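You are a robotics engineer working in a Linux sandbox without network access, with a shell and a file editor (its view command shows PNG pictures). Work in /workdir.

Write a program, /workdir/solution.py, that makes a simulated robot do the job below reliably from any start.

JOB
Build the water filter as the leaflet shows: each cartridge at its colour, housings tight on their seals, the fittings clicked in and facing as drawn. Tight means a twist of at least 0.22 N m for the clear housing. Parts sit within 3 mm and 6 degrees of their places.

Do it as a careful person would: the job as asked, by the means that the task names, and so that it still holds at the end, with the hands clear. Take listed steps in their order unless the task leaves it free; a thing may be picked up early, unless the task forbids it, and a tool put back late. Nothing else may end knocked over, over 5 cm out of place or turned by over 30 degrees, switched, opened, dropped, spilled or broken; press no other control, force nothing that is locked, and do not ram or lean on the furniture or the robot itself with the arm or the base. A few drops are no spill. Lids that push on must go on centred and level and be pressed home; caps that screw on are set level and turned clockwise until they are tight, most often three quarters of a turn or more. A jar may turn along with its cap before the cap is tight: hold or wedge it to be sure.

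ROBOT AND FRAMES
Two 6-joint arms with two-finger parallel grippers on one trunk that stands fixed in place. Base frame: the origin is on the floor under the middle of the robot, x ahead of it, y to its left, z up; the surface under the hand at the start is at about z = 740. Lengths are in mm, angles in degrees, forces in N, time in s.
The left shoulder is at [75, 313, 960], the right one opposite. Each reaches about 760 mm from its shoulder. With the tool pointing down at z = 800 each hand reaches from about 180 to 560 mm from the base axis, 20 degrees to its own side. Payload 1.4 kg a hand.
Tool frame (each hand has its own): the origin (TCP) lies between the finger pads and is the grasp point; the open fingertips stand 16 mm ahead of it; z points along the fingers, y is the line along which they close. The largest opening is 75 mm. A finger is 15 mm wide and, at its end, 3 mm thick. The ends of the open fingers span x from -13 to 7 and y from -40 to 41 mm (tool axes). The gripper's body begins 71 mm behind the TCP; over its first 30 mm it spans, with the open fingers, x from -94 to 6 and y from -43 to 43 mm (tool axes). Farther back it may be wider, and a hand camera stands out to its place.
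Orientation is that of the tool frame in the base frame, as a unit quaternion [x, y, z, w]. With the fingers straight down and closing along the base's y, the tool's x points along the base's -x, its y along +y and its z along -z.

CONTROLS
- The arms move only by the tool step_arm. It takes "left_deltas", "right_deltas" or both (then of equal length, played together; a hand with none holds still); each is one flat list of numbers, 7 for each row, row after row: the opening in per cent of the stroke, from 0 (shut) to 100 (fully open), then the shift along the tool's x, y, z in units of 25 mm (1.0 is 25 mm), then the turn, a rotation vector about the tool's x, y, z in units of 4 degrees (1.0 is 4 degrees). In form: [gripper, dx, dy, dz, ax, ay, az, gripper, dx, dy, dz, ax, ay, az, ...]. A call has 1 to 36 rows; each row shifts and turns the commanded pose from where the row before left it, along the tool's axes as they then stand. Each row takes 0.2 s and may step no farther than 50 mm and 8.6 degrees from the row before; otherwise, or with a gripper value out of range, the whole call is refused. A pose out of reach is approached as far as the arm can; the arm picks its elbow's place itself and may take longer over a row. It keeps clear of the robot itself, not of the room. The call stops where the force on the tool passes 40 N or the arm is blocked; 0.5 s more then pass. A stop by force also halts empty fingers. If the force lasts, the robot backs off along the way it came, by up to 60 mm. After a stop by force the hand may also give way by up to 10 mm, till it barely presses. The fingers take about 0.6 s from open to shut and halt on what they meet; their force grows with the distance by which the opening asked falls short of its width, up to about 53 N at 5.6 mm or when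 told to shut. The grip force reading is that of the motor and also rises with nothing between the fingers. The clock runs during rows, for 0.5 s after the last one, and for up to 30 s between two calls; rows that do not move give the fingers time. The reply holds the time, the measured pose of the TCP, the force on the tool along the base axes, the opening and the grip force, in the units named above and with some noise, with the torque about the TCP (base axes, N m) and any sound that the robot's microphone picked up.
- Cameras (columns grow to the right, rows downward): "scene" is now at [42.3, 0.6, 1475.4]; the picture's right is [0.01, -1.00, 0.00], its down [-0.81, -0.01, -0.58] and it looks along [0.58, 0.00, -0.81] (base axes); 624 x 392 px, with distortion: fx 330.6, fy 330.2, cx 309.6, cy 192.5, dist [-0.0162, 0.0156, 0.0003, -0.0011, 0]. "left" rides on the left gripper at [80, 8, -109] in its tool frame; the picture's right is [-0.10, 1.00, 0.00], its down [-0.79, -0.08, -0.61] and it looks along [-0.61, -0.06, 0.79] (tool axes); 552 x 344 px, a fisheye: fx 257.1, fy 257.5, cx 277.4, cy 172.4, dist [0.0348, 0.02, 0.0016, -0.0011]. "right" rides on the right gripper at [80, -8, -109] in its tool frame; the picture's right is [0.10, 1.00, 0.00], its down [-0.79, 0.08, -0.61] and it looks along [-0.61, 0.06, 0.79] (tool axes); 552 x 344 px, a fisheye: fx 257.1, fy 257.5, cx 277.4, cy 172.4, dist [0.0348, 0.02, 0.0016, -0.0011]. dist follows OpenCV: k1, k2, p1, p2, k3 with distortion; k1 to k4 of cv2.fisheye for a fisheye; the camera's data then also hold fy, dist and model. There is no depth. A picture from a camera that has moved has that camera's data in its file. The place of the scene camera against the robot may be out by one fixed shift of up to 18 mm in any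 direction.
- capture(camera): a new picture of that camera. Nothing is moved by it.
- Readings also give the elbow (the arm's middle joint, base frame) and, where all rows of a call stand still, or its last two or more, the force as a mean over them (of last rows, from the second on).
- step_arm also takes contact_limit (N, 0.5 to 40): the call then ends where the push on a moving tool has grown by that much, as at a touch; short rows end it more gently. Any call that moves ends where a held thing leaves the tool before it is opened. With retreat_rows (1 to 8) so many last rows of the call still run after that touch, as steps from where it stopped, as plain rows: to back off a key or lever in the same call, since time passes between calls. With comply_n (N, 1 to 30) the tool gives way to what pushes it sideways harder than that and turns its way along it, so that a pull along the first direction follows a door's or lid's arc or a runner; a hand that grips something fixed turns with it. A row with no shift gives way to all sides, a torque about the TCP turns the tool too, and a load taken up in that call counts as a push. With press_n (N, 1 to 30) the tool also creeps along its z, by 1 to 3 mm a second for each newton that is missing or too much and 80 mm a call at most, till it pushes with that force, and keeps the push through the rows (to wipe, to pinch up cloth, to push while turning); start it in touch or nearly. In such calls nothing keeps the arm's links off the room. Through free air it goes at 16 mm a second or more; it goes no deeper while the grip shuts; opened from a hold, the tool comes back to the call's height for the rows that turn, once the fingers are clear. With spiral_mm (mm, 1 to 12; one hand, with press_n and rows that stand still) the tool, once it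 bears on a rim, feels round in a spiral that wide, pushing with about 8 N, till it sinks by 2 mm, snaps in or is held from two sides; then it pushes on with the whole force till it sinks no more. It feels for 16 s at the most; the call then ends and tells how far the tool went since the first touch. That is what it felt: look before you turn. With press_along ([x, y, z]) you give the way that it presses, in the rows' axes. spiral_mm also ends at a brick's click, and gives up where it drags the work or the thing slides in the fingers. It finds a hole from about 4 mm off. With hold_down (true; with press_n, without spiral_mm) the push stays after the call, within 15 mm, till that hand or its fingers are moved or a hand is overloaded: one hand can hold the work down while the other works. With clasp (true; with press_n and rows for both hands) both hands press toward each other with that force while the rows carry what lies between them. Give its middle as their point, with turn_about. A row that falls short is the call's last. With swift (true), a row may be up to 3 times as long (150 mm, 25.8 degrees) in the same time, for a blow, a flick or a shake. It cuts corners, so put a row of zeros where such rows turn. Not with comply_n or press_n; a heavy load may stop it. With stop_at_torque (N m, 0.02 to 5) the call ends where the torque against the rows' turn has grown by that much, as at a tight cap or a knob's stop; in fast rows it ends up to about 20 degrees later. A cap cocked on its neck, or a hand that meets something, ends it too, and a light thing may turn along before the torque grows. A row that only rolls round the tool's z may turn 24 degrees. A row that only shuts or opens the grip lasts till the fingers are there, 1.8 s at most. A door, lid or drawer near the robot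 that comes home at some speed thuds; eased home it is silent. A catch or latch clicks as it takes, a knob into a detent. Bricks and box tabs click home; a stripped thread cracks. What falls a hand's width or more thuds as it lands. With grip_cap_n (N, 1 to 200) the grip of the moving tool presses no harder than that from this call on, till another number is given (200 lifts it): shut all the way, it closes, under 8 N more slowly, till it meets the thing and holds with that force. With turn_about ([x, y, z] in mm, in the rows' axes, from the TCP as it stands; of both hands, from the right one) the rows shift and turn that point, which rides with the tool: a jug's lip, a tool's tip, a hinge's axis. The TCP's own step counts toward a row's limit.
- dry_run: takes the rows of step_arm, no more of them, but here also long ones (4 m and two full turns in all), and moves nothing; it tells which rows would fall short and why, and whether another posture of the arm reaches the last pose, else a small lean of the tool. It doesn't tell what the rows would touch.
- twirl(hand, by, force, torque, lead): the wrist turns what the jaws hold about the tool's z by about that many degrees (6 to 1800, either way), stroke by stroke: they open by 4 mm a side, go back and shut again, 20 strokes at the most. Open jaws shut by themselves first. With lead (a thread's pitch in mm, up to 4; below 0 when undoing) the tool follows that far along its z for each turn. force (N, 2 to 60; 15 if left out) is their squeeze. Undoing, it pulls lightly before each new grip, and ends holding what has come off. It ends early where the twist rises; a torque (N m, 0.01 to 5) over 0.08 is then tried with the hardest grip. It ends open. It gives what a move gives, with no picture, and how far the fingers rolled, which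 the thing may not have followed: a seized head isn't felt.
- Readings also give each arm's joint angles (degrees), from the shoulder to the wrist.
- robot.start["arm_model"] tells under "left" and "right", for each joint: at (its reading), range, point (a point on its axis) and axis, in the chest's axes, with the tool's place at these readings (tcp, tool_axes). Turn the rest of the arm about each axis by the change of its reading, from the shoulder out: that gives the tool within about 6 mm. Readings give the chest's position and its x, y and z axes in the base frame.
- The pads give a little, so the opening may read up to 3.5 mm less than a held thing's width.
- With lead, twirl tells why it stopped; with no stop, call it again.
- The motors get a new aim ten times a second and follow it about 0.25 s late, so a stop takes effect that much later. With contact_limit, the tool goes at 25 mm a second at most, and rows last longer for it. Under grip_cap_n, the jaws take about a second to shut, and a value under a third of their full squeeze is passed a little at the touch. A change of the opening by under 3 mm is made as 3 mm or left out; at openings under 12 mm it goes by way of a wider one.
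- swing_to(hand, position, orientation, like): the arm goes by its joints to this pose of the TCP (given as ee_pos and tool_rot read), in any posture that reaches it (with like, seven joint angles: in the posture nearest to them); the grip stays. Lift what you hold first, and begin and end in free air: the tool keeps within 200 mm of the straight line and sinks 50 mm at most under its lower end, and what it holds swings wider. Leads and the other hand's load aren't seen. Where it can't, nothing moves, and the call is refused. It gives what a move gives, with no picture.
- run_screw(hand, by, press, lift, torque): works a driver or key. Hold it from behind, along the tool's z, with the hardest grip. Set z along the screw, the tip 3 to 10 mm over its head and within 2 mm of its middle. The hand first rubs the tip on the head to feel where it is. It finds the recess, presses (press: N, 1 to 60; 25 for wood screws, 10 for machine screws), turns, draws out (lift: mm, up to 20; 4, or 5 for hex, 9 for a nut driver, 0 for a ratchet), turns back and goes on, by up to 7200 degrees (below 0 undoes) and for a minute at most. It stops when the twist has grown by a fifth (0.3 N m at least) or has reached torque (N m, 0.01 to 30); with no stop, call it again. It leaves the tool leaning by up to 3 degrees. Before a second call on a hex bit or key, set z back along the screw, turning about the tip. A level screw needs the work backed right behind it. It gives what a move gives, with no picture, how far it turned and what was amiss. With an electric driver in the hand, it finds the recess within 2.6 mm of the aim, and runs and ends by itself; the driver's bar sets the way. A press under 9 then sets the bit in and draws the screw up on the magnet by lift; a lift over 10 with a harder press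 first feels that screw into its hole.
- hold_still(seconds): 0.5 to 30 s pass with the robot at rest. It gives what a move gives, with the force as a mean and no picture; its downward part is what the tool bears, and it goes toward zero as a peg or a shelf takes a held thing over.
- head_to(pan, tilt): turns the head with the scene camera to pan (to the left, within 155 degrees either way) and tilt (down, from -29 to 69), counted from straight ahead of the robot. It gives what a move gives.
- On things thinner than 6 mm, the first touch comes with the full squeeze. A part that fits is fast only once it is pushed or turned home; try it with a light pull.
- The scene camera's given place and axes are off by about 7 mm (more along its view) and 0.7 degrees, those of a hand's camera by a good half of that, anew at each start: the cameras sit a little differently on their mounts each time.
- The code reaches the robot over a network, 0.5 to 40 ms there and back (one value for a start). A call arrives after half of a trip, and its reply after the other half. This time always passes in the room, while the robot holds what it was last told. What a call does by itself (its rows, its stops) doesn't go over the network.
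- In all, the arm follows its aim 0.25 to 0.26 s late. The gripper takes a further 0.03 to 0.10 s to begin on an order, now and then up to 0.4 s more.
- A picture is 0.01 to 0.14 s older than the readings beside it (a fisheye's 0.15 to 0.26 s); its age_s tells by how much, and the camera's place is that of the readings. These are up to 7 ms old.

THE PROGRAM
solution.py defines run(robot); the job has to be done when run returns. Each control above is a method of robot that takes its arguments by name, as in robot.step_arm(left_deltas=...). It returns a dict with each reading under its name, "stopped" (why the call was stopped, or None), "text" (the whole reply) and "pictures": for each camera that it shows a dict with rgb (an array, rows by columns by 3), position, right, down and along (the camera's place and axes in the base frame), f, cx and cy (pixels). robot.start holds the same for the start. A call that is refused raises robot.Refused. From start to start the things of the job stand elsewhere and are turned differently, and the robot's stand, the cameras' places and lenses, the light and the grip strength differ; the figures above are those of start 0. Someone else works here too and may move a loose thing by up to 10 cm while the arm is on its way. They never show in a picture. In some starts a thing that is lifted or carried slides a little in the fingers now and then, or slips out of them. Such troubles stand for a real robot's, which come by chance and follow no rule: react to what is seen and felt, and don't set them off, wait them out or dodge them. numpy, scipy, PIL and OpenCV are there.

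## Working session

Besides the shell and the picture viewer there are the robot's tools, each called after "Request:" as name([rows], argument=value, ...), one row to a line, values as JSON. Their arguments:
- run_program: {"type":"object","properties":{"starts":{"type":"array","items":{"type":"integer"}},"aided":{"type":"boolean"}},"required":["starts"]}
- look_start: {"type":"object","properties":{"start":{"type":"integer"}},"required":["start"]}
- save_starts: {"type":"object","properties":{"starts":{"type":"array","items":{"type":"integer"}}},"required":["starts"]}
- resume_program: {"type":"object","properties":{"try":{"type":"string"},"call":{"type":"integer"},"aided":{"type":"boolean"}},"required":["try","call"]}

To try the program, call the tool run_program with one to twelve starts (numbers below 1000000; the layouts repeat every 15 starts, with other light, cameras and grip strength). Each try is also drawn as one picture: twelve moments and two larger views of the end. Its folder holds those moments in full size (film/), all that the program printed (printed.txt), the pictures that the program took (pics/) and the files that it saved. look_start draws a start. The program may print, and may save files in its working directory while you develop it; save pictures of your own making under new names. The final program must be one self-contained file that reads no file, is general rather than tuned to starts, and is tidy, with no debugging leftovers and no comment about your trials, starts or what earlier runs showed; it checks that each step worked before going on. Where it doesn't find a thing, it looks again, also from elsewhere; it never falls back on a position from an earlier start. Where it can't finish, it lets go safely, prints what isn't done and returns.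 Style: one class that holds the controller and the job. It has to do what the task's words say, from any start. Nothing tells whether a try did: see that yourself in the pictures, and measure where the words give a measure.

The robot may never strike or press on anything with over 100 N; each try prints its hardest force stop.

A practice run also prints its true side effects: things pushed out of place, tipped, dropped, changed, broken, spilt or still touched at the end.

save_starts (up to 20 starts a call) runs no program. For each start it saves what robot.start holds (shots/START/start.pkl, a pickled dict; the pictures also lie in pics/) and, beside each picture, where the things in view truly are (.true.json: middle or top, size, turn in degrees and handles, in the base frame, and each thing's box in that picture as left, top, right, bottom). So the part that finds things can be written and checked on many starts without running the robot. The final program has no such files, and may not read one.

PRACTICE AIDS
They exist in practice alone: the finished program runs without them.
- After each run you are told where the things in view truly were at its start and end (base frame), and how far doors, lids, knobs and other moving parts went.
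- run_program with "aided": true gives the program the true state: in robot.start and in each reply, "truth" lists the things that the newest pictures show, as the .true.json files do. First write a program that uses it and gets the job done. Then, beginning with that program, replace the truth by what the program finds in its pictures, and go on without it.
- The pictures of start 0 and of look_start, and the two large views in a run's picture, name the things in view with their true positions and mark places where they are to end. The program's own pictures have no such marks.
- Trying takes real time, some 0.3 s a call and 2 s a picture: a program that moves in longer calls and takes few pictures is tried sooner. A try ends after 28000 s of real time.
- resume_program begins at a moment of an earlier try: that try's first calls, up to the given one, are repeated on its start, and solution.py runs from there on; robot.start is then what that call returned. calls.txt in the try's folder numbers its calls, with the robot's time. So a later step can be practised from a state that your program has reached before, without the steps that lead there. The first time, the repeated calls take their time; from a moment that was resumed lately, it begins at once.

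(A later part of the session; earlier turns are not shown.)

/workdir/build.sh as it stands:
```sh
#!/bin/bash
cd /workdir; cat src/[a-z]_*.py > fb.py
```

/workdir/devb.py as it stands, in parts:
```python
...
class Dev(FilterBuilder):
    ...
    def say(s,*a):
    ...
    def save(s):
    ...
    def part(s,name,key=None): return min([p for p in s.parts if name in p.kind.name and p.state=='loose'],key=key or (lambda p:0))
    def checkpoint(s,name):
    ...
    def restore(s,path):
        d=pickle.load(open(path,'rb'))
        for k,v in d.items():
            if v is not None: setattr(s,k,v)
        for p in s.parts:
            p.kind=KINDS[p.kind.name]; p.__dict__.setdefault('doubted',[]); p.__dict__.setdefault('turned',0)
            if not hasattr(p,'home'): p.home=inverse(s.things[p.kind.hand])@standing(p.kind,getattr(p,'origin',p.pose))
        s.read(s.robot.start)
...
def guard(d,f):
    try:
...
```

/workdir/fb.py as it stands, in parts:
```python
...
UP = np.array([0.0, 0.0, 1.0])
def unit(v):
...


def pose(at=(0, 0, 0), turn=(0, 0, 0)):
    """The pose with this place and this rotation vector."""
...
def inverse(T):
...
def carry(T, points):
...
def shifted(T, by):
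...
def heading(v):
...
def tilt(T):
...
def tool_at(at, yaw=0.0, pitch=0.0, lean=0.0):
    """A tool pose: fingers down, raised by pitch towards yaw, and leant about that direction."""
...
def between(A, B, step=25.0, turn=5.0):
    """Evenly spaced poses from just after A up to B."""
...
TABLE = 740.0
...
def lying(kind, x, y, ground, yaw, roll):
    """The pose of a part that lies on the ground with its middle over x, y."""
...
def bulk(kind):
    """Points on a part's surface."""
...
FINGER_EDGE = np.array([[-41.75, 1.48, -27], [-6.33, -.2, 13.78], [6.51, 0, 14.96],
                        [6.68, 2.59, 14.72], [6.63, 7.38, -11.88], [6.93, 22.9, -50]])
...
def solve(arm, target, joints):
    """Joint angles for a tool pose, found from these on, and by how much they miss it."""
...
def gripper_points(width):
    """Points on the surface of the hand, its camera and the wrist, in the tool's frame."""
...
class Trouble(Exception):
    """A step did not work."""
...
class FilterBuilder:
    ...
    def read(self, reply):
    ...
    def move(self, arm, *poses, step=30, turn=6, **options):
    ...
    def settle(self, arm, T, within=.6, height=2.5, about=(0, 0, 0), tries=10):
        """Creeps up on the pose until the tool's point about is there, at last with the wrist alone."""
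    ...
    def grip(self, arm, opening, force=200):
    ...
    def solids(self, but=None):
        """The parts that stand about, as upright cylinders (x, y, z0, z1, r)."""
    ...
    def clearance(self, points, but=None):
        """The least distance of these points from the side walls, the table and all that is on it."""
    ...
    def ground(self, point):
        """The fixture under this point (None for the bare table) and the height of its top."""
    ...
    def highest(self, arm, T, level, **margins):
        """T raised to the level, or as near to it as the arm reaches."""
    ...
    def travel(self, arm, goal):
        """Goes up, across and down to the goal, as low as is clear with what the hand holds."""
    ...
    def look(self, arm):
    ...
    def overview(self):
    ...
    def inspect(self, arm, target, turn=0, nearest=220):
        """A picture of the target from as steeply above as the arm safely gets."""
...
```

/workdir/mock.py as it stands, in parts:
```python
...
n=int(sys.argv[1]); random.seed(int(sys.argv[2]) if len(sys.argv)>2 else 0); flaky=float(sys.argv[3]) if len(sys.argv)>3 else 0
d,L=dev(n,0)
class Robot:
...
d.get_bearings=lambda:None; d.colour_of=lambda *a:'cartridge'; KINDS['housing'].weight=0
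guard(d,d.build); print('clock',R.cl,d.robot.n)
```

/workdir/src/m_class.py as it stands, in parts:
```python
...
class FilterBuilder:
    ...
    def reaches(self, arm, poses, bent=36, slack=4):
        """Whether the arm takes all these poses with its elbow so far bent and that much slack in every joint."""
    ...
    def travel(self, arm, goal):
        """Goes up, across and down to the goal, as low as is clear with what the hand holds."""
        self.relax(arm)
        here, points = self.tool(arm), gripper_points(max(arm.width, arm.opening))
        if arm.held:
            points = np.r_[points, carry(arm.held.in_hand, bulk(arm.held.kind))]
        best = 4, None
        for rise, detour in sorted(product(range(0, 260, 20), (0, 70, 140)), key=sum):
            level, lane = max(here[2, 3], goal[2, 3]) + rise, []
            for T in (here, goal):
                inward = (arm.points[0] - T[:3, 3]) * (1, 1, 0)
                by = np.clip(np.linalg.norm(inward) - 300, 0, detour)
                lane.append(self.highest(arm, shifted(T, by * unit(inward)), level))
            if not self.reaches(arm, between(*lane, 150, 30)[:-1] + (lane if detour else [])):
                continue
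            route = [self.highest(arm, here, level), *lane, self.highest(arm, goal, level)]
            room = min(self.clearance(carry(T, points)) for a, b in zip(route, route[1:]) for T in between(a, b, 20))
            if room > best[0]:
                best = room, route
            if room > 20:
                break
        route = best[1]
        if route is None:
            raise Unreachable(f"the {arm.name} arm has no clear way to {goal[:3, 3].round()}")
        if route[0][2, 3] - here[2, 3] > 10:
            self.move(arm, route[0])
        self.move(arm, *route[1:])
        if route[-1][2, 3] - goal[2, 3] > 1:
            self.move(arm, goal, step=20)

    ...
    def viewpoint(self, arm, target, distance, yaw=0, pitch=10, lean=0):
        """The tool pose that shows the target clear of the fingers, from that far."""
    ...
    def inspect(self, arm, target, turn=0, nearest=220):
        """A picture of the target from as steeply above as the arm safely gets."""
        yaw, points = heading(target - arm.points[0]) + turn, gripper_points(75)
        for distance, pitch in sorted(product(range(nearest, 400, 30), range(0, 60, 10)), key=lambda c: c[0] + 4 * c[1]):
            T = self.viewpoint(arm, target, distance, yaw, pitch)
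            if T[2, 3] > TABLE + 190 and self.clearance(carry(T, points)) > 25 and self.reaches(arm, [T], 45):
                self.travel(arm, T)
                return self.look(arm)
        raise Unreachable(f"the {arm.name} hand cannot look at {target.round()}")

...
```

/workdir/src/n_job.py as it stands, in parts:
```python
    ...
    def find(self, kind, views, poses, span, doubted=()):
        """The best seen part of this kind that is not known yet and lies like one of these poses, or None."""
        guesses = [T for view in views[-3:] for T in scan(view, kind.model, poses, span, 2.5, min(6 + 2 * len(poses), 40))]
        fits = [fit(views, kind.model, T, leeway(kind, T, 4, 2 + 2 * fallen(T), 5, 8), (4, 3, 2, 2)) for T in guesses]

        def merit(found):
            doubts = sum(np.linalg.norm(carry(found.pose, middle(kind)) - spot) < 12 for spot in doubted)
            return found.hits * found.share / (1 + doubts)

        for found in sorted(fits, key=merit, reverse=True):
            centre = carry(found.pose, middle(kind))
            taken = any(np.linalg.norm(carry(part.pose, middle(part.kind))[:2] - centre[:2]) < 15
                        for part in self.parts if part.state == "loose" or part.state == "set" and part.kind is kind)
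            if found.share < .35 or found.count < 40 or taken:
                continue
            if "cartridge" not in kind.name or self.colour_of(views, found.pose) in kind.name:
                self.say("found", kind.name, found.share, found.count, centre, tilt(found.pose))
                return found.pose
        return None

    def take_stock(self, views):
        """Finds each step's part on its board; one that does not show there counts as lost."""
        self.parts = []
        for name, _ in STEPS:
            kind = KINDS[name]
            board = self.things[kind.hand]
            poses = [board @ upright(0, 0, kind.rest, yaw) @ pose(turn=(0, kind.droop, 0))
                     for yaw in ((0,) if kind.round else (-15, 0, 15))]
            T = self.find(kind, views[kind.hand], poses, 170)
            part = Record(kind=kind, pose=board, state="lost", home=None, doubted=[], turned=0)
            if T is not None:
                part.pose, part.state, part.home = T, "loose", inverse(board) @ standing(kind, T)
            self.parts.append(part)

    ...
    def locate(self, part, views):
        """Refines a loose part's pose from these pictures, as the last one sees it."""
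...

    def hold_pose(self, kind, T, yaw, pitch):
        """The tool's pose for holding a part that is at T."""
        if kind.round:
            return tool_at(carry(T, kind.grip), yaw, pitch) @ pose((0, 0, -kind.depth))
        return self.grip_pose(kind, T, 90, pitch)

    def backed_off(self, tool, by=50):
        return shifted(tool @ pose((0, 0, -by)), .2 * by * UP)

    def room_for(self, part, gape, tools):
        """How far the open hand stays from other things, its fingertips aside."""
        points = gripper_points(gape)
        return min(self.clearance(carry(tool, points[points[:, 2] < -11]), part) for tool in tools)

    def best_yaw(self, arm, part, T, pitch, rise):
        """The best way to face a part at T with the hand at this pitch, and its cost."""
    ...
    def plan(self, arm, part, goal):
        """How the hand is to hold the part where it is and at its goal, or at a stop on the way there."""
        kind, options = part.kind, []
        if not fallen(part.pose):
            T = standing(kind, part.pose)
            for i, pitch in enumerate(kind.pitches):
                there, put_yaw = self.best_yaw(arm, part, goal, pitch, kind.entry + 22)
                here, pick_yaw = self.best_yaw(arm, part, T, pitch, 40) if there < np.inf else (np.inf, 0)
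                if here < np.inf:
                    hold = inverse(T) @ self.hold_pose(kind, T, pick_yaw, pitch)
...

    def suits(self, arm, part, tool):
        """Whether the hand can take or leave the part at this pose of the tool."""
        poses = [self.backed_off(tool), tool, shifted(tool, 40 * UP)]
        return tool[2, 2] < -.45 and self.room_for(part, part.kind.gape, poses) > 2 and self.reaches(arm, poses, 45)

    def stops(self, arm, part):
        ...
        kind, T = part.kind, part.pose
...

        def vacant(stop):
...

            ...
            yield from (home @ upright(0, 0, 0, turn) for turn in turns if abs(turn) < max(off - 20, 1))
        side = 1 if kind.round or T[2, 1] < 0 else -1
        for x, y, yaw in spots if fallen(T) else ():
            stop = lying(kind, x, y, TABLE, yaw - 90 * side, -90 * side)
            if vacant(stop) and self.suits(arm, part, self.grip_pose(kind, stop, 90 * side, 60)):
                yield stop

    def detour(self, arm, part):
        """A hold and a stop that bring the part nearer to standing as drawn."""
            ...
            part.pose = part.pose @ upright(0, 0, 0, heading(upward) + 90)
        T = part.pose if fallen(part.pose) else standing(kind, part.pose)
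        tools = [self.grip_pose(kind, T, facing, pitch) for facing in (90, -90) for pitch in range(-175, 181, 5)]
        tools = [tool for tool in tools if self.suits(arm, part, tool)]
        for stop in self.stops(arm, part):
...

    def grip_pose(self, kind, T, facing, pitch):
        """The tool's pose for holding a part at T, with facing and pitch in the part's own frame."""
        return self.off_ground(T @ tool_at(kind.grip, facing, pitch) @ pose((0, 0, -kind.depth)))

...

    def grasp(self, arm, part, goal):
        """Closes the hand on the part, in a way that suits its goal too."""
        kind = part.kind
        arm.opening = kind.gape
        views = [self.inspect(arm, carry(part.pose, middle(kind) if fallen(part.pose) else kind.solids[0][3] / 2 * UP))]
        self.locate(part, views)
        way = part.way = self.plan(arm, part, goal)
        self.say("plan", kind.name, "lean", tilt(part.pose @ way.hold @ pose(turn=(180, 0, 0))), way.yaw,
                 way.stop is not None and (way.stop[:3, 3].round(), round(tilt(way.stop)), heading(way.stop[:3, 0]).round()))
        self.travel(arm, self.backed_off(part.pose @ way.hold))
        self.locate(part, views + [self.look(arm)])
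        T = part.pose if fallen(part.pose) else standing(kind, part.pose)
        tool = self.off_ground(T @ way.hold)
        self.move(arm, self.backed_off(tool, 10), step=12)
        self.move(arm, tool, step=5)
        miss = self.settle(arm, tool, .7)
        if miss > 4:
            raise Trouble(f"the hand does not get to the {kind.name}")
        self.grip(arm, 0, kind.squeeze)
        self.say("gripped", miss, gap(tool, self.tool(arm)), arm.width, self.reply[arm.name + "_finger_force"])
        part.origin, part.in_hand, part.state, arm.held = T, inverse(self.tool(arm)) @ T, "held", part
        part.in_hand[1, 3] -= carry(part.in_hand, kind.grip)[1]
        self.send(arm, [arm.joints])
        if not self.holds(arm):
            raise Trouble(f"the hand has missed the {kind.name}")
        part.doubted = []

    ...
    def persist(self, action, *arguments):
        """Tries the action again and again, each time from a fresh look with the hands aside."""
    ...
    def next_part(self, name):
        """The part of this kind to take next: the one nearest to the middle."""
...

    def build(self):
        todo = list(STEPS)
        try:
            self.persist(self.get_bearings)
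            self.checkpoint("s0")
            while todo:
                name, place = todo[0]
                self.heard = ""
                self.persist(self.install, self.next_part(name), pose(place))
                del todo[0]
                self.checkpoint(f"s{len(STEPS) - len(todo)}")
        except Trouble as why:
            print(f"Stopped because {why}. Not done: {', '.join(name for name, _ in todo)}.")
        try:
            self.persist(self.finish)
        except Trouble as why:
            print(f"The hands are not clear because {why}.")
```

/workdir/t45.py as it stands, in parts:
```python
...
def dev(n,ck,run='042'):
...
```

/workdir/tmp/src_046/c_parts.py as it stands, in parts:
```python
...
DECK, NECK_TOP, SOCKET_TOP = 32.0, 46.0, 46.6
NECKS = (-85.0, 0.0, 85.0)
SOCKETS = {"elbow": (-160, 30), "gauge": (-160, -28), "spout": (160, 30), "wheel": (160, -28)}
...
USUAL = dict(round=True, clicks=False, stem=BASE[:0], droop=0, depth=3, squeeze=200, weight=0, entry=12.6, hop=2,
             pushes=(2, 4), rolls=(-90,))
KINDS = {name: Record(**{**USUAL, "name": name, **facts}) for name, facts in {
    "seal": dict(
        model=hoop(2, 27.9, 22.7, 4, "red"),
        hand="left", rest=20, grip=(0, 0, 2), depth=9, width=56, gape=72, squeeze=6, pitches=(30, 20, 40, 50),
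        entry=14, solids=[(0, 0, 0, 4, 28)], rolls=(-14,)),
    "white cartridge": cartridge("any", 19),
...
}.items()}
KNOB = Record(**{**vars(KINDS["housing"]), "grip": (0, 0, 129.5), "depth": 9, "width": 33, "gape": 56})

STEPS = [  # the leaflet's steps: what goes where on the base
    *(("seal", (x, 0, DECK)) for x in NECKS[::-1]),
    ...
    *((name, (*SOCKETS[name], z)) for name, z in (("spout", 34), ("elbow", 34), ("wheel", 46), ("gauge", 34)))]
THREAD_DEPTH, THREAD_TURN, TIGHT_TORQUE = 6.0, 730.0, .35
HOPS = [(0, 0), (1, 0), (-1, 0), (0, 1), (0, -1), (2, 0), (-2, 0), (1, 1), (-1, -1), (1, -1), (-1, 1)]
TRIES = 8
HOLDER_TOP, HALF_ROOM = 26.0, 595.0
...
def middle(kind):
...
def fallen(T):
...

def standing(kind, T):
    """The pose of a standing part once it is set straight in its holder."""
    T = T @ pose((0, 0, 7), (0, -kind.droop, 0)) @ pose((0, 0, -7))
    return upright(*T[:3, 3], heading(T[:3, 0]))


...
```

```bash
cd /workdir; python - <<'EOF'
import re
p='src/c_parts.py'; s=open(p).read()
s=s.replace("pushes=(2, 4), rolls=(-90,))","pushes=(2, 4), rolls=(-90,), least_pitch=0)")
s=s.replace('''"width": 33, "gape": 56})
''','''"width": 33, "gape": 56})
LYING_SPOUT = Record(**{**vars(KINDS["spout"]), "grip": (0, 0, 68), "width": 8.6, "gape": 40, "least_pitch": 70})
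''')
old=s[s.index("STEPS = ["):s.index("THREAD_DEPTH, THREAD_TURN")]
new='''LEAFLET = [  # step by step, what goes where on the base
    [("seal", (x, 0, DECK)) for x in NECKS[::-1]],
    [(colour + " cartridge", (x, 0, NECK_TOP)) for colour, x in zip(("orange", "black", "white"), NECKS[::-1])],
    [("housing", (x, 0, 42)) for x in NECKS],
    [(name, (*SOCKETS[name], 34)) for name in ("spout", "elbow")],
    [("wheel", (*SOCKETS["wheel"], 46)), ("gauge", (*SOCKETS["gauge"], 34))]]
STEPS = [item for step in LEAFLET for item in step]
'''
s=s.replace(old,new).replace("TRIES = 8","TRIES = 5")
open(p,'w').write(s)

p='src/n_job.py'; s=open(p).read()
s=s.replace('part.state == "set" and part.kind is kind)','part.state == "set" and part.kind.name == kind.name)')
old=s[s.index("    def hold_pose(self"):s.index("    def backed_off(self")]
new='''    def hold_pose(self, kind, T, yaw, pitch):
        """The tool's pose for holding a part that stands at T; only a round one leaves the yaw free."""
        return self.grip_pose(kind, T, yaw - heading(T[:3, 0]) if kind.round else 90, pitch)

    def grip_pose(self, kind, T, facing, pitch):
        """The tool's pose for holding a part at T, with facing and pitch in the part's own frame."""
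        tool = T @ tool_at(kind.grip, facing, pitch) @ pose((0, 0, -kind.depth))
        return shifted(tool, max(0, -self.headroom(tool, kind.gape)) * UP)

    def headroom(self, tool, gape):
        """How far the fingertips are from the ground."""
        tips = carry(tool, [corner + (0, y, 0) for corner in FINGER_EDGE[1:3] for y in (-gape / 2, gape / 2)])
        return min(tip[2] - self.ground(tip)[1] for tip in tips)

'''
s=s.replace(old,new)
old=s[s.index("    def grip_pose(self, kind, T, facing, pitch):\n        \"\"\"The tool's pose for holding a part at T, with facing and pitch in the part's own frame.\"\"\"\n        return self.off_ground"):s.index("    def grasp(self")]
s=s.replace(old,"")
s=s.replace('''        kind, options = part.kind, []
        if not fallen(part.pose):
            T = standing(kind, part.pose)
''','''        kind, options = part.kind, []
        if tilt(part.pose) < 35 and kind.round or not fallen(part.pose):
            T = settled(kind, part.pose)
''')
s=s.replace("T = part.pose if fallen(part.pose) else standing(kind, part.pose)","T = settled(kind, part.pose)")
s=s.replace("inverse(board) @ standing(kind, T)","inverse(board) @ settled(kind, T)")
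s=s.replace("tool[2, 2] < -.45 and","tool[2, 2] < -.3 and")
s=s.replace("for facing in (90, -90) for pitch in range(-175, 181, 5)]","for facing in (90, -90) for pitch in range(-175, 181, 5)\n                 if abs(pitch) >= kind.least_pitch]")
s=s.replace("self.grip_pose(kind, stop, 90 * side, 60)","self.grip_pose(kind, stop, 90 * side, max(60, kind.least_pitch))")
old=s[s.index("    def grasp(self"):s.index("        self.grip(arm, 0, kind.squeeze)")]
new='''    def grasp(self, arm, part, goal):
        """Closes the hand on the part, in a way that suits its goal too."""
        if part.kind.name == "spout":
            part.kind = LYING_SPOUT if fallen(part.pose) else KINDS["spout"]
        kind = part.kind
        arm.opening = kind.gape
        views = [self.inspect(arm, carry(part.pose, middle(kind) if fallen(part.pose) else kind.solids[0][3] / 2 * UP))]
        self.locate(part, views)
        way = part.way = self.plan(arm, part, goal)
        self.say("plan", kind.name, "lean", tilt(part.pose @ way.hold @ pose(turn=(180, 0, 0))), way.yaw,
                 way.stop is not None and (way.stop[:3, 3].round(), round(tilt(way.stop)), heading(way.stop[:3, 0]).round()))
        self.travel(arm, self.backed_off(part.pose @ way.hold))
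        self.locate(part, views + [self.look(arm)])
        T = settled(kind, part.pose)
        tool, spot = T @ way.hold, carry(T, kind.grip)
        low = spot[2] - self.ground(spot)[1] < (14 if fallen(T) else 6)
        if low:
            tool = shifted(tool, (7 - self.headroom(tool, kind.gape)) * UP)
        self.move(arm, self.backed_off(tool, 10), step=12)
        self.move(arm, tool, step=5)
        miss = self.settle(arm, tool, .7)
        if miss > 4:
            raise Trouble(f"the hand does not get to the {kind.name}")
        if low:
            self.move(arm, shifted(tool, -10 * UP), step=1.3, rest=1)
'''
s=s.replace(old,new)
old=s[s.index("    def build(self):"):]
new='''    def build(self):
        """Works through the leaflet. A part that gives trouble waits for the others of its step."""
        todo = list(STEPS)
        try:
            self.persist(self.get_bearings)
            self.checkpoint("s0")
            for step, last_chance in product(LEAFLET, (False, True)):
                for name, place in [item for item in step if item in todo]:
                    try:
                        self.heard = ""
                        self.persist(self.install, self.next_part(name), pose(place))
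                        todo.remove((name, place))
                        self.checkpoint(f"s{len(STEPS) - len(todo)}")
                    except Trouble:
                        if last_chance:
                            raise
                        self.persist(self.finish)
        except Trouble as why:
            print(f"Stopped because {why}. Not done: {', '.join(name for name, _ in todo)}.")
        try:
            self.persist(self.finish)
        except Trouble as why:
            print(f"The hands are not clear because {why}.")
'''
s=s.replace(old,new)
open(p,'w').write(s)
p='src/c_parts.py'; s=open(p).read()
s=s.replace('''def standing(kind, T):
    """The pose of a standing part once it is set straight in its holder."""
''','''def settled(kind, T):
    """The pose of a part for gripping it: as it lies, or set straight if it stands."""
    if fallen(T):
        return T
''')
open(p,'w').write(s)
EOF
sed -i 's/standing(p.kind/settled(p.kind/' devb.py; grep -n "standing(\|off_ground" src/*.py; ./build.sh;  (timeout 550 python t58.py 17 20 > tmp/o1.txt 2>&1 &) ; timeout 550 python t58.py 21 23 > tmp/o2.txt 2>&1; sleep 8; cat tmp/o1.txt tmp/o2.txt | grep -v "elbow\|gauge" | cut -c1-170
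```

```text
17 seal -132 -14 final p30 1
17 orange cartridge overlap
17 housing overlap
17 spout -179 90 5>5 t90 y117 [ 230. -215.] | 30>60 t0 y167 [ 386. -258.] | 0>0 t0 y-88 [ 395. -269.] | final p20 2
17 spout 33 -90 0>0 t90 y-49 [ 220. -160.] | 30>60 t0 y-88 [ 395. -269.] | final p20 1
17 wheel 95 -67 32>35 t0 y-14 [ 255. -185.] | final p40 2
20 seal 130 -14 final p40 1
20 orange cartridge 170 -90 30>60 t0 y-166 [255. 185.] | final p45 2
20 housing -112 -90 2>0 t90 y-59 [ 255. -185.] | 35>55 t0 y-26 [ 280. -150.] | final p55 3
20 spout 125 90 0>0 t90 y121 [ 255. -185.] | 30>60 t0 y164 [ 397. -265.] | 0>0 t0 y-91 [ 405. -276.] | final p25 2
20 spout -93 90 15>15 t90 y-179 [ 255. -185.] | 30>60 t0 y164 [ 397. -265.] | 0>0 t0 y-91 [ 405. -276.] | final p25 4
20 wheel -4 -67 32>35 t0 y-26 [ 280. -150.] | final p40 3
21 seal -132 -14 final p40 1
21 orange cartridge overlap
21 housing overlap
21 spout -179 90 0>0 t90 y121 [ 255. -185.] | 30>60 t0 y163 [ 393. -271.] | 0>0 t0 y-92 [ 401. -282.] | final p25 2
21 spout 33 -90 0>0 t90 y-63 [ 230. -215.] | 30>60 t0 y-92 [ 401. -282.] | final p25 1
21 wheel 95 -67 32>35 t0 y-14 [ 255. -185.] | final p40 2
23 seal 130 -14 final p30 1
23 orange cartridge 170 -90 30>60 t0 y-166 [255. 185.] | final p40 2
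23 housing -112 -90 5>5 t90 y-60 [ 255. -185.] | 30>60 t0 y-15 [ 255. -185.] | final p50 3
23 spout 125 90 10>10 t90 y131 [ 220. -160.] | 30>60 t0 y161 [ 374. -261.] | 0>0 t0 y-94 [ 382. -272.] | final p20 2
23 spout -93 90 15>15 t90 y-180 [ 255. -185.] | 30>60 t0 y161 [ 374. -261.] | 0>0 t0 y-94 [ 382. -272.] | final p20 3
23 wheel -4 -67 32>35 t0 y-26 [ 280. -150.] | final p40 3
```

```bash
cd /workdir; python - <<'EOF'
p='src/n_job.py'; s=open(p).read()
s=s.replace('''only a round one leaves the yaw free."""
''','''only a round one leaves the yaw free."""
        if kind.round and not fallen(T):
            T = pose(carry(T, kind.grip) - kind.grip)
''')
open(p,'w').write(s)
s=open('mock.py').read()
s=s.replace("d,L=dev(n,0)","d,L=dev(n,0,'044')")
s=s.replace("guard(d,d.build); print","""if len(sys.argv)>4:
    import time
    d.say=lambda *a:print(a[0][:4],*[x if isinstance(x,(str,Exception)) else round(x) if isinstance(x,float) else '' for x in a[1:4]],end=' | ') if a[0] in ('TROUBLE','CRASHED','plan') else None
    d.screw=False
    for k,(name,place) in enumerate(STEPS):
        part=d.next_part(name); kind=part.kind; t=time.time()
        if k in (0,3,5,7,9,10,11,12):
            for _ in range(30):
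                x,y=part.pose[:2,3]+(random.uniform(-60,20),random.uniform(-50,50)); T=lying(kind,x,y,d.ground((x,y,0))[1],random.uniform(-180,180),random.choice(kind.rolls))
                if d.clearance(carry(T,bulk(kind))+(0,0,10),part)>1: part.pose=T; break
        try: d.heard=''; d.persist(d.install,part,pose(place))
        except Trouble as why: print('GAVE UP',end=''); part.pose=d.things['base']@pose(place); part.state='set'; d.arms[kind.hand].held=None
        print(round(time.time()-t),flush=True)
    sys.exit()
guard(d,d.build); print""")
open('mock.py','w').write(s)
EOF
./build.sh; (timeout 560 python mock.py 17 1 0 lie > tmp/o1.txt 2>&1 &) ; timeout 560 python mock.py 23 2 0 lie > tmp/o2.txt 2>&1; sleep 20; cat tmp/o1.txt tmp/o2.txt | sed 's/ lean//g' | cut -c1-260
```

```text
plan seal 41 | 1
plan seal 30 | 1
plan seal 30 | 1
plan orange cartridge 15 | plan orange cartridge 35 | plan orange cartridge 40 | 4
plan black cartridge 40 | 1
plan white cartridge 6 | plan white cartridge 35 | plan white cartridge 40 | 3
plan housing 55 | 2
plan housing 40 | plan housing 45 | 3
plan housing 40 | 1
plan spout 5 | plan spout 20 | plan spout 3 | plan spout 20 | 4
plan elbow 5 | plan elbow 30 | plan elbow 20 | 2
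plan wheel 17 | plan wheel 40 | 2
plan gauge 0 | plan gauge 30 | plan gauge 40 | 2
plan seal 28 | 1
plan seal 30 | 1
plan seal 30 | 1
plan orange cartridge 15 | plan orange cartridge 35 | plan orange cartridge 40 | 6
plan black cartridge 40 | 1
plan white cartridge 20 | plan white cartridge 30 | plan white cartridge 40 | 13
plan housing 50 | 1
plan housing 6 | plan housing 30 | plan housing 40 | 4
plan housing 40 | 1
plan spout 10 | plan spout 20 | plan spout 15 | plan spout 20 | 3
plan elbow 5 | plan elbow 30 | plan elbow 30 | 2
plan wheel 42 | TROU the right arm has no clear way to [ 290. -418.  826.] | plan wheel 42 | TROU the right arm has no clear way to [ 290. -418.  826.] | plan wheel 42 | TROU the right arm has no clear way to [ 290. -418.  826.] | plan wheel 42 | TROU the righ
plan gauge 0 | plan gauge 30 | plan gauge 40 | 2
```

```bash
cd /workdir; python - <<'EOF'
s=open('mock.py').read()
s=s.replace("    d.screw=False\n","""    d.screw=False
    _tr=FilterBuilder.travel
    def tr(s,arm,goal):
        try: _tr(s,arm,goal)
        except Unreachable:
            here=s.tool(arm); pts=gripper_points(arm.opening)
            print('\\nNOWAY',[(solve(arm.true,T,np.array([0,35,80,20,90,0.]))[0].round(),round(solve(arm.true,T,np.array([0,35,80,20,90,0.]))[1]),round(s.clearance(carry(T,pts)))) for T in [here]+between(here,goal,1000,30)], s.highest(arm,goal,1000)[2,3]); raise
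    FilterBuilder.travel=tr; fb.TRIES=1
""")
open('mock.py','w').write(s)
EOF
(for a in "17 3" "20 4" "21 5" "25 6" "26 7"; do timeout 100 python mock.py $a 0 lie; done > tmp/o1.txt 2>&1 &) ; for a in "23 2" "13 8" "14 9" "15 10" "16 11"; do timeout 100 python mock.py $a 0 lie; done > tmp/o2.txt 2>&1; sleep 20; cat tmp/o1.txt tmp/o2.txt | sed 's/ lean//g; s/array//g; s/  */ /g; s/\. / /g' | grep "TROU\|NOWAY" | cut -c1-330
```

```text
TROU the orange cartridge cannot be reached | GAVE UP1
NOWAY [(([ 2., 59., 59., 69., 91., -7.]), 0, 26), (([ 30., 20., 126., 40., 89., -0.]), 0, 52)] 985.0
TROU the right arm has no clear way to [ 256 -184 806.] | GAVE UP4
plan wheel 13 | plan wheel 0 | plan wheel 0 | plan wheel 0 | plan wheel 0 | TROU the wheel cannot be set up again | GAVE UP12
TROU the orange cartridge cannot be reached | GAVE UP1
TROU the housing cannot be reached | GAVE UP1
plan wheel 13 | plan wheel 5 | plan wheel 5 | plan wheel 5 | plan wheel 5 | TROU the wheel cannot be set up again | GAVE UP13
TROU the orange cartridge cannot be reached | GAVE UP1
plan orange cartridge 30 | TROU the left hand cannot look at [230 215 759.] | GAVE UP5
plan gauge 15 | TROU the left hand cannot look at [230 215 750.] | GAVE UP1
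NOWAY [(([-21., 8., 103., 70., 90., -1.]), 0, 106), (([-31., 12., 107., 67., 81., 13.]), 0, 55), (([-40., 14., 113., 61., 72., 27.]), 0, 7), (([-49., 15., 123., 51., 63., 43.]), 0, -10), (([-56., 16., 134., 38., 55., 61.]), 0, 2), (([-62., 17., 148., 18., 49., 85.]), 0, 38)] 1000.0
TROU the right arm has no clear way to [ 290 -418 826.] | GAVE UP7
NOWAY [(([ 14., 53., 74., 65., 106., -51.]), 0, 20), (([ 12., 56., 70., 73., 99., -24.]), 0, 17), (([ 9., 52., 77., 72., 91., -0.]), 0, 0), (([ 6., 44., 93., 63., 83., 23.]), 0, -4), (([ 2., 32., 114., 49., 76., 48.]), 0, -2), (([ 1., 17., 137., 32., 71., 76.]), 0, 35), (([ 7., -1., 159., 16., 71., 113.]), 0, 51)] 1000.0
TROU the right arm has no clear way to [ 255 -185 806.] | GAVE UP3
TROU the housing cannot be reached | GAVE UP1
TROU the housing cannot be reached | GAVE UP1
plan wheel 13 | plan wheel 5 | plan wheel 5 | plan wheel 5 | plan wheel 5 | TROU the wheel cannot be set up again | GAVE UP12
plan gauge 15 | TROU the left hand cannot look at [230 215 750.] | GAVE UP4
TROU the housing cannot be reached | GAVE UP1
```

```bash
cd /workdir; python - <<'EOF'
p='src/m_class.py'; s=open(p).read()
old=s[s.index("        best = 4, None\n"):s.index("            if not self.reaches(arm, between(*lane")]
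new='''        best, to_hub = (4, None), [((320, 260 * arm.side, 0) - T[:3, 3]) * (1, 1, 0) for T in (here, goal)]
        for rise, detour in sorted(product(range(0, 260, 20), (0, 70, 140, 300)), key=sum):
            level = max(here[2, 3], goal[2, 3]) + rise
            lane = [self.highest(arm, shifted(T, min(detour, np.linalg.norm(way)) * unit(way)), level)
                    for T, way in zip((here, goal), to_hub)]
'''
s=s.replace(old,new)
old=s[s.index("        yaw, points = heading(target - arm.points[0]) + turn"):s.index("            if T[2, 3] > TABLE + 190")]
new='''        yaw, points = heading(target - arm.points[0]) + turn, gripper_points(75)
        options = sorted(product(range(nearest, 400, 30), range(0, 60, 10)), key=lambda c: c[0] + 4 * c[1])
        for aside, (distance, pitch) in product((0, -45, 45, -80), options):
            T = self.viewpoint(arm, target, distance, yaw + aside * arm.side, pitch)
'''
s=s.replace(old,new); open(p,'w').write(s)
p='src/n_job.py'; s=open(p).read()
old=s[s.index("        side = 1 if kind.round or T[2, 1] < 0 else -1\n"):s.index("    def detour(self")]
new='''        side, roll = 1 if kind.round or T[2, 1] < 0 else -1, kind.rolls[0]
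        for x, y, yaw in spots if fallen(T) else ():
            stop = lying(kind, x, y, TABLE, yaw - 90 * side, roll * side)
            raising = self.grip_pose(kind, stop, 90 * side, max(-roll - 30, kind.least_pitch))
            if vacant(stop) and self.suits(arm, part, raising):
                yield stop

'''
s=s.replace(old,new); open(p,'w').write(s)
EOF
./build.sh; (for a in "17 3" "20 4" "21 5" "25 6" "26 7"; do timeout 110 python mock.py $a 0 lie; done > tmp/o1.txt 2>&1 &) ; for a in "23 2" "13 8" "14 9" "15 10" "16 11"; do timeout 110 python mock.py $a 0 lie; done > tmp/o2.txt 2>&1; sleep 20; cat tmp/o1.txt tmp/o2.txt | sed 's/ lean//g; s/array//g; s/  */ /g; s/\. / /g' | grep "TROU\|NOWAY\|Error" | cut -c1-330; wc -l tmp/o?.txt
```

```text
TROU the orange cartridge cannot be reached | GAVE UP1
NOWAY [(([ 2., 59., 59., 69., 91., -7.]), 0, 26), (([ 30., 20., 126., 40., 89., -0.]), 0, 52)] 985.0
TROU the right arm has no clear way to [ 256 -184 806.] | GAVE UP5
TROU the orange cartridge cannot be reached | GAVE UP1
TROU the housing cannot be reached | GAVE UP1
TROU the orange cartridge cannot be reached | GAVE UP1
NOWAY [(([ 14., 53., 74., 65., 106., -51.]), 0, 20), (([ 12., 56., 70., 73., 99., -24.]), 0, 17), (([ 9., 52., 77., 72., 91., -0.]), 0, 0), (([ 6., 44., 93., 63., 83., 23.]), 0, -4), (([ 2., 32., 114., 49., 76., 48.]), 0, -2), (([ 1., 17., 137., 32., 71., 76.]), 0, 35), (([ 7., -1., 159., 16., 71., 113.]), 0, 51)] 1000.0
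TROU the right arm has no clear way to [ 255 -185 806.] | GAVE UP3
TROU the housing cannot be reached | GAVE UP1
TROU the housing cannot be reached | GAVE UP1
TROU the housing cannot be reached | GAVE UP1
  67 tmp/o1.txt
  67 tmp/o2.txt
 134 total
```

```bash
cd /workdir; cat >> devb.py <<'EOF'
class Enough(BaseException): pass
def slot():
    import os
    for i in range(100):
        try: os.mkdir(f'/workdir/tmp/slot/{i}'); return i
        except FileExistsError: pass
Dev.cap=1e9
_send0=Dev.send
def _send1(s,*a,**k):
    if s.reply['clock']>s.cap: raise Enough()
    return _send0(s,*a,**k)
Dev.send=_send1
def guard(d,f):
    try:
        try: f()
        except Enough: d.say('GAVE UP time')
        d.tag='end'; d.overview()
    except Exception: d.say('CRASHED',traceback.format_exc()[-900:])
    finally: d.save()
EOF
cat > tmp/drop3.py <<'EOF'
import sys; sys.path.insert(0,'/workdir')
from devb import *
import random
def job(d):
    rnd=random.Random(int(d.robot.start['left_ee_pos'][0]*100)); u=rnd.uniform; g=slot()%3
    d.screw=False; d.cap=900; fb.TRIES=3; d.say('GROUP',g); d.persist(d.get_bearings); d.checkpoint('s0')
    if g==0:
        d.trial(0,(u(20,60),0,0,u(130,230)))
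        d.trial(3,(u(10,40),0,rnd.choice((-42,42))))
        d.trial(1,(u(20,60),0,0,u(30,60)))
        d.trial(4,(u(10,40),0,rnd.choice((-42,42))))
    elif g==1:
        for k in (3,4,5): d.trial(k)
        for k in rnd.choice(((10,12),(12,10))): d.trial(k,(u(25,60),25))
    else:
        for k in (3,4,5,6,7,8): d.trial(k)
        d.trial(9,(u(5,60),rnd.choice((0,25))))
    d.persist(d.finish)
def run(robot):
    d=Dev(robot); guard(d,lambda:job(d))
EOF
cp tmp/drop3.py solution.py; rm -rf tmp/slot; mkdir tmp/slot; cp -r src tmp/src_047
```

```text
(no output)
```

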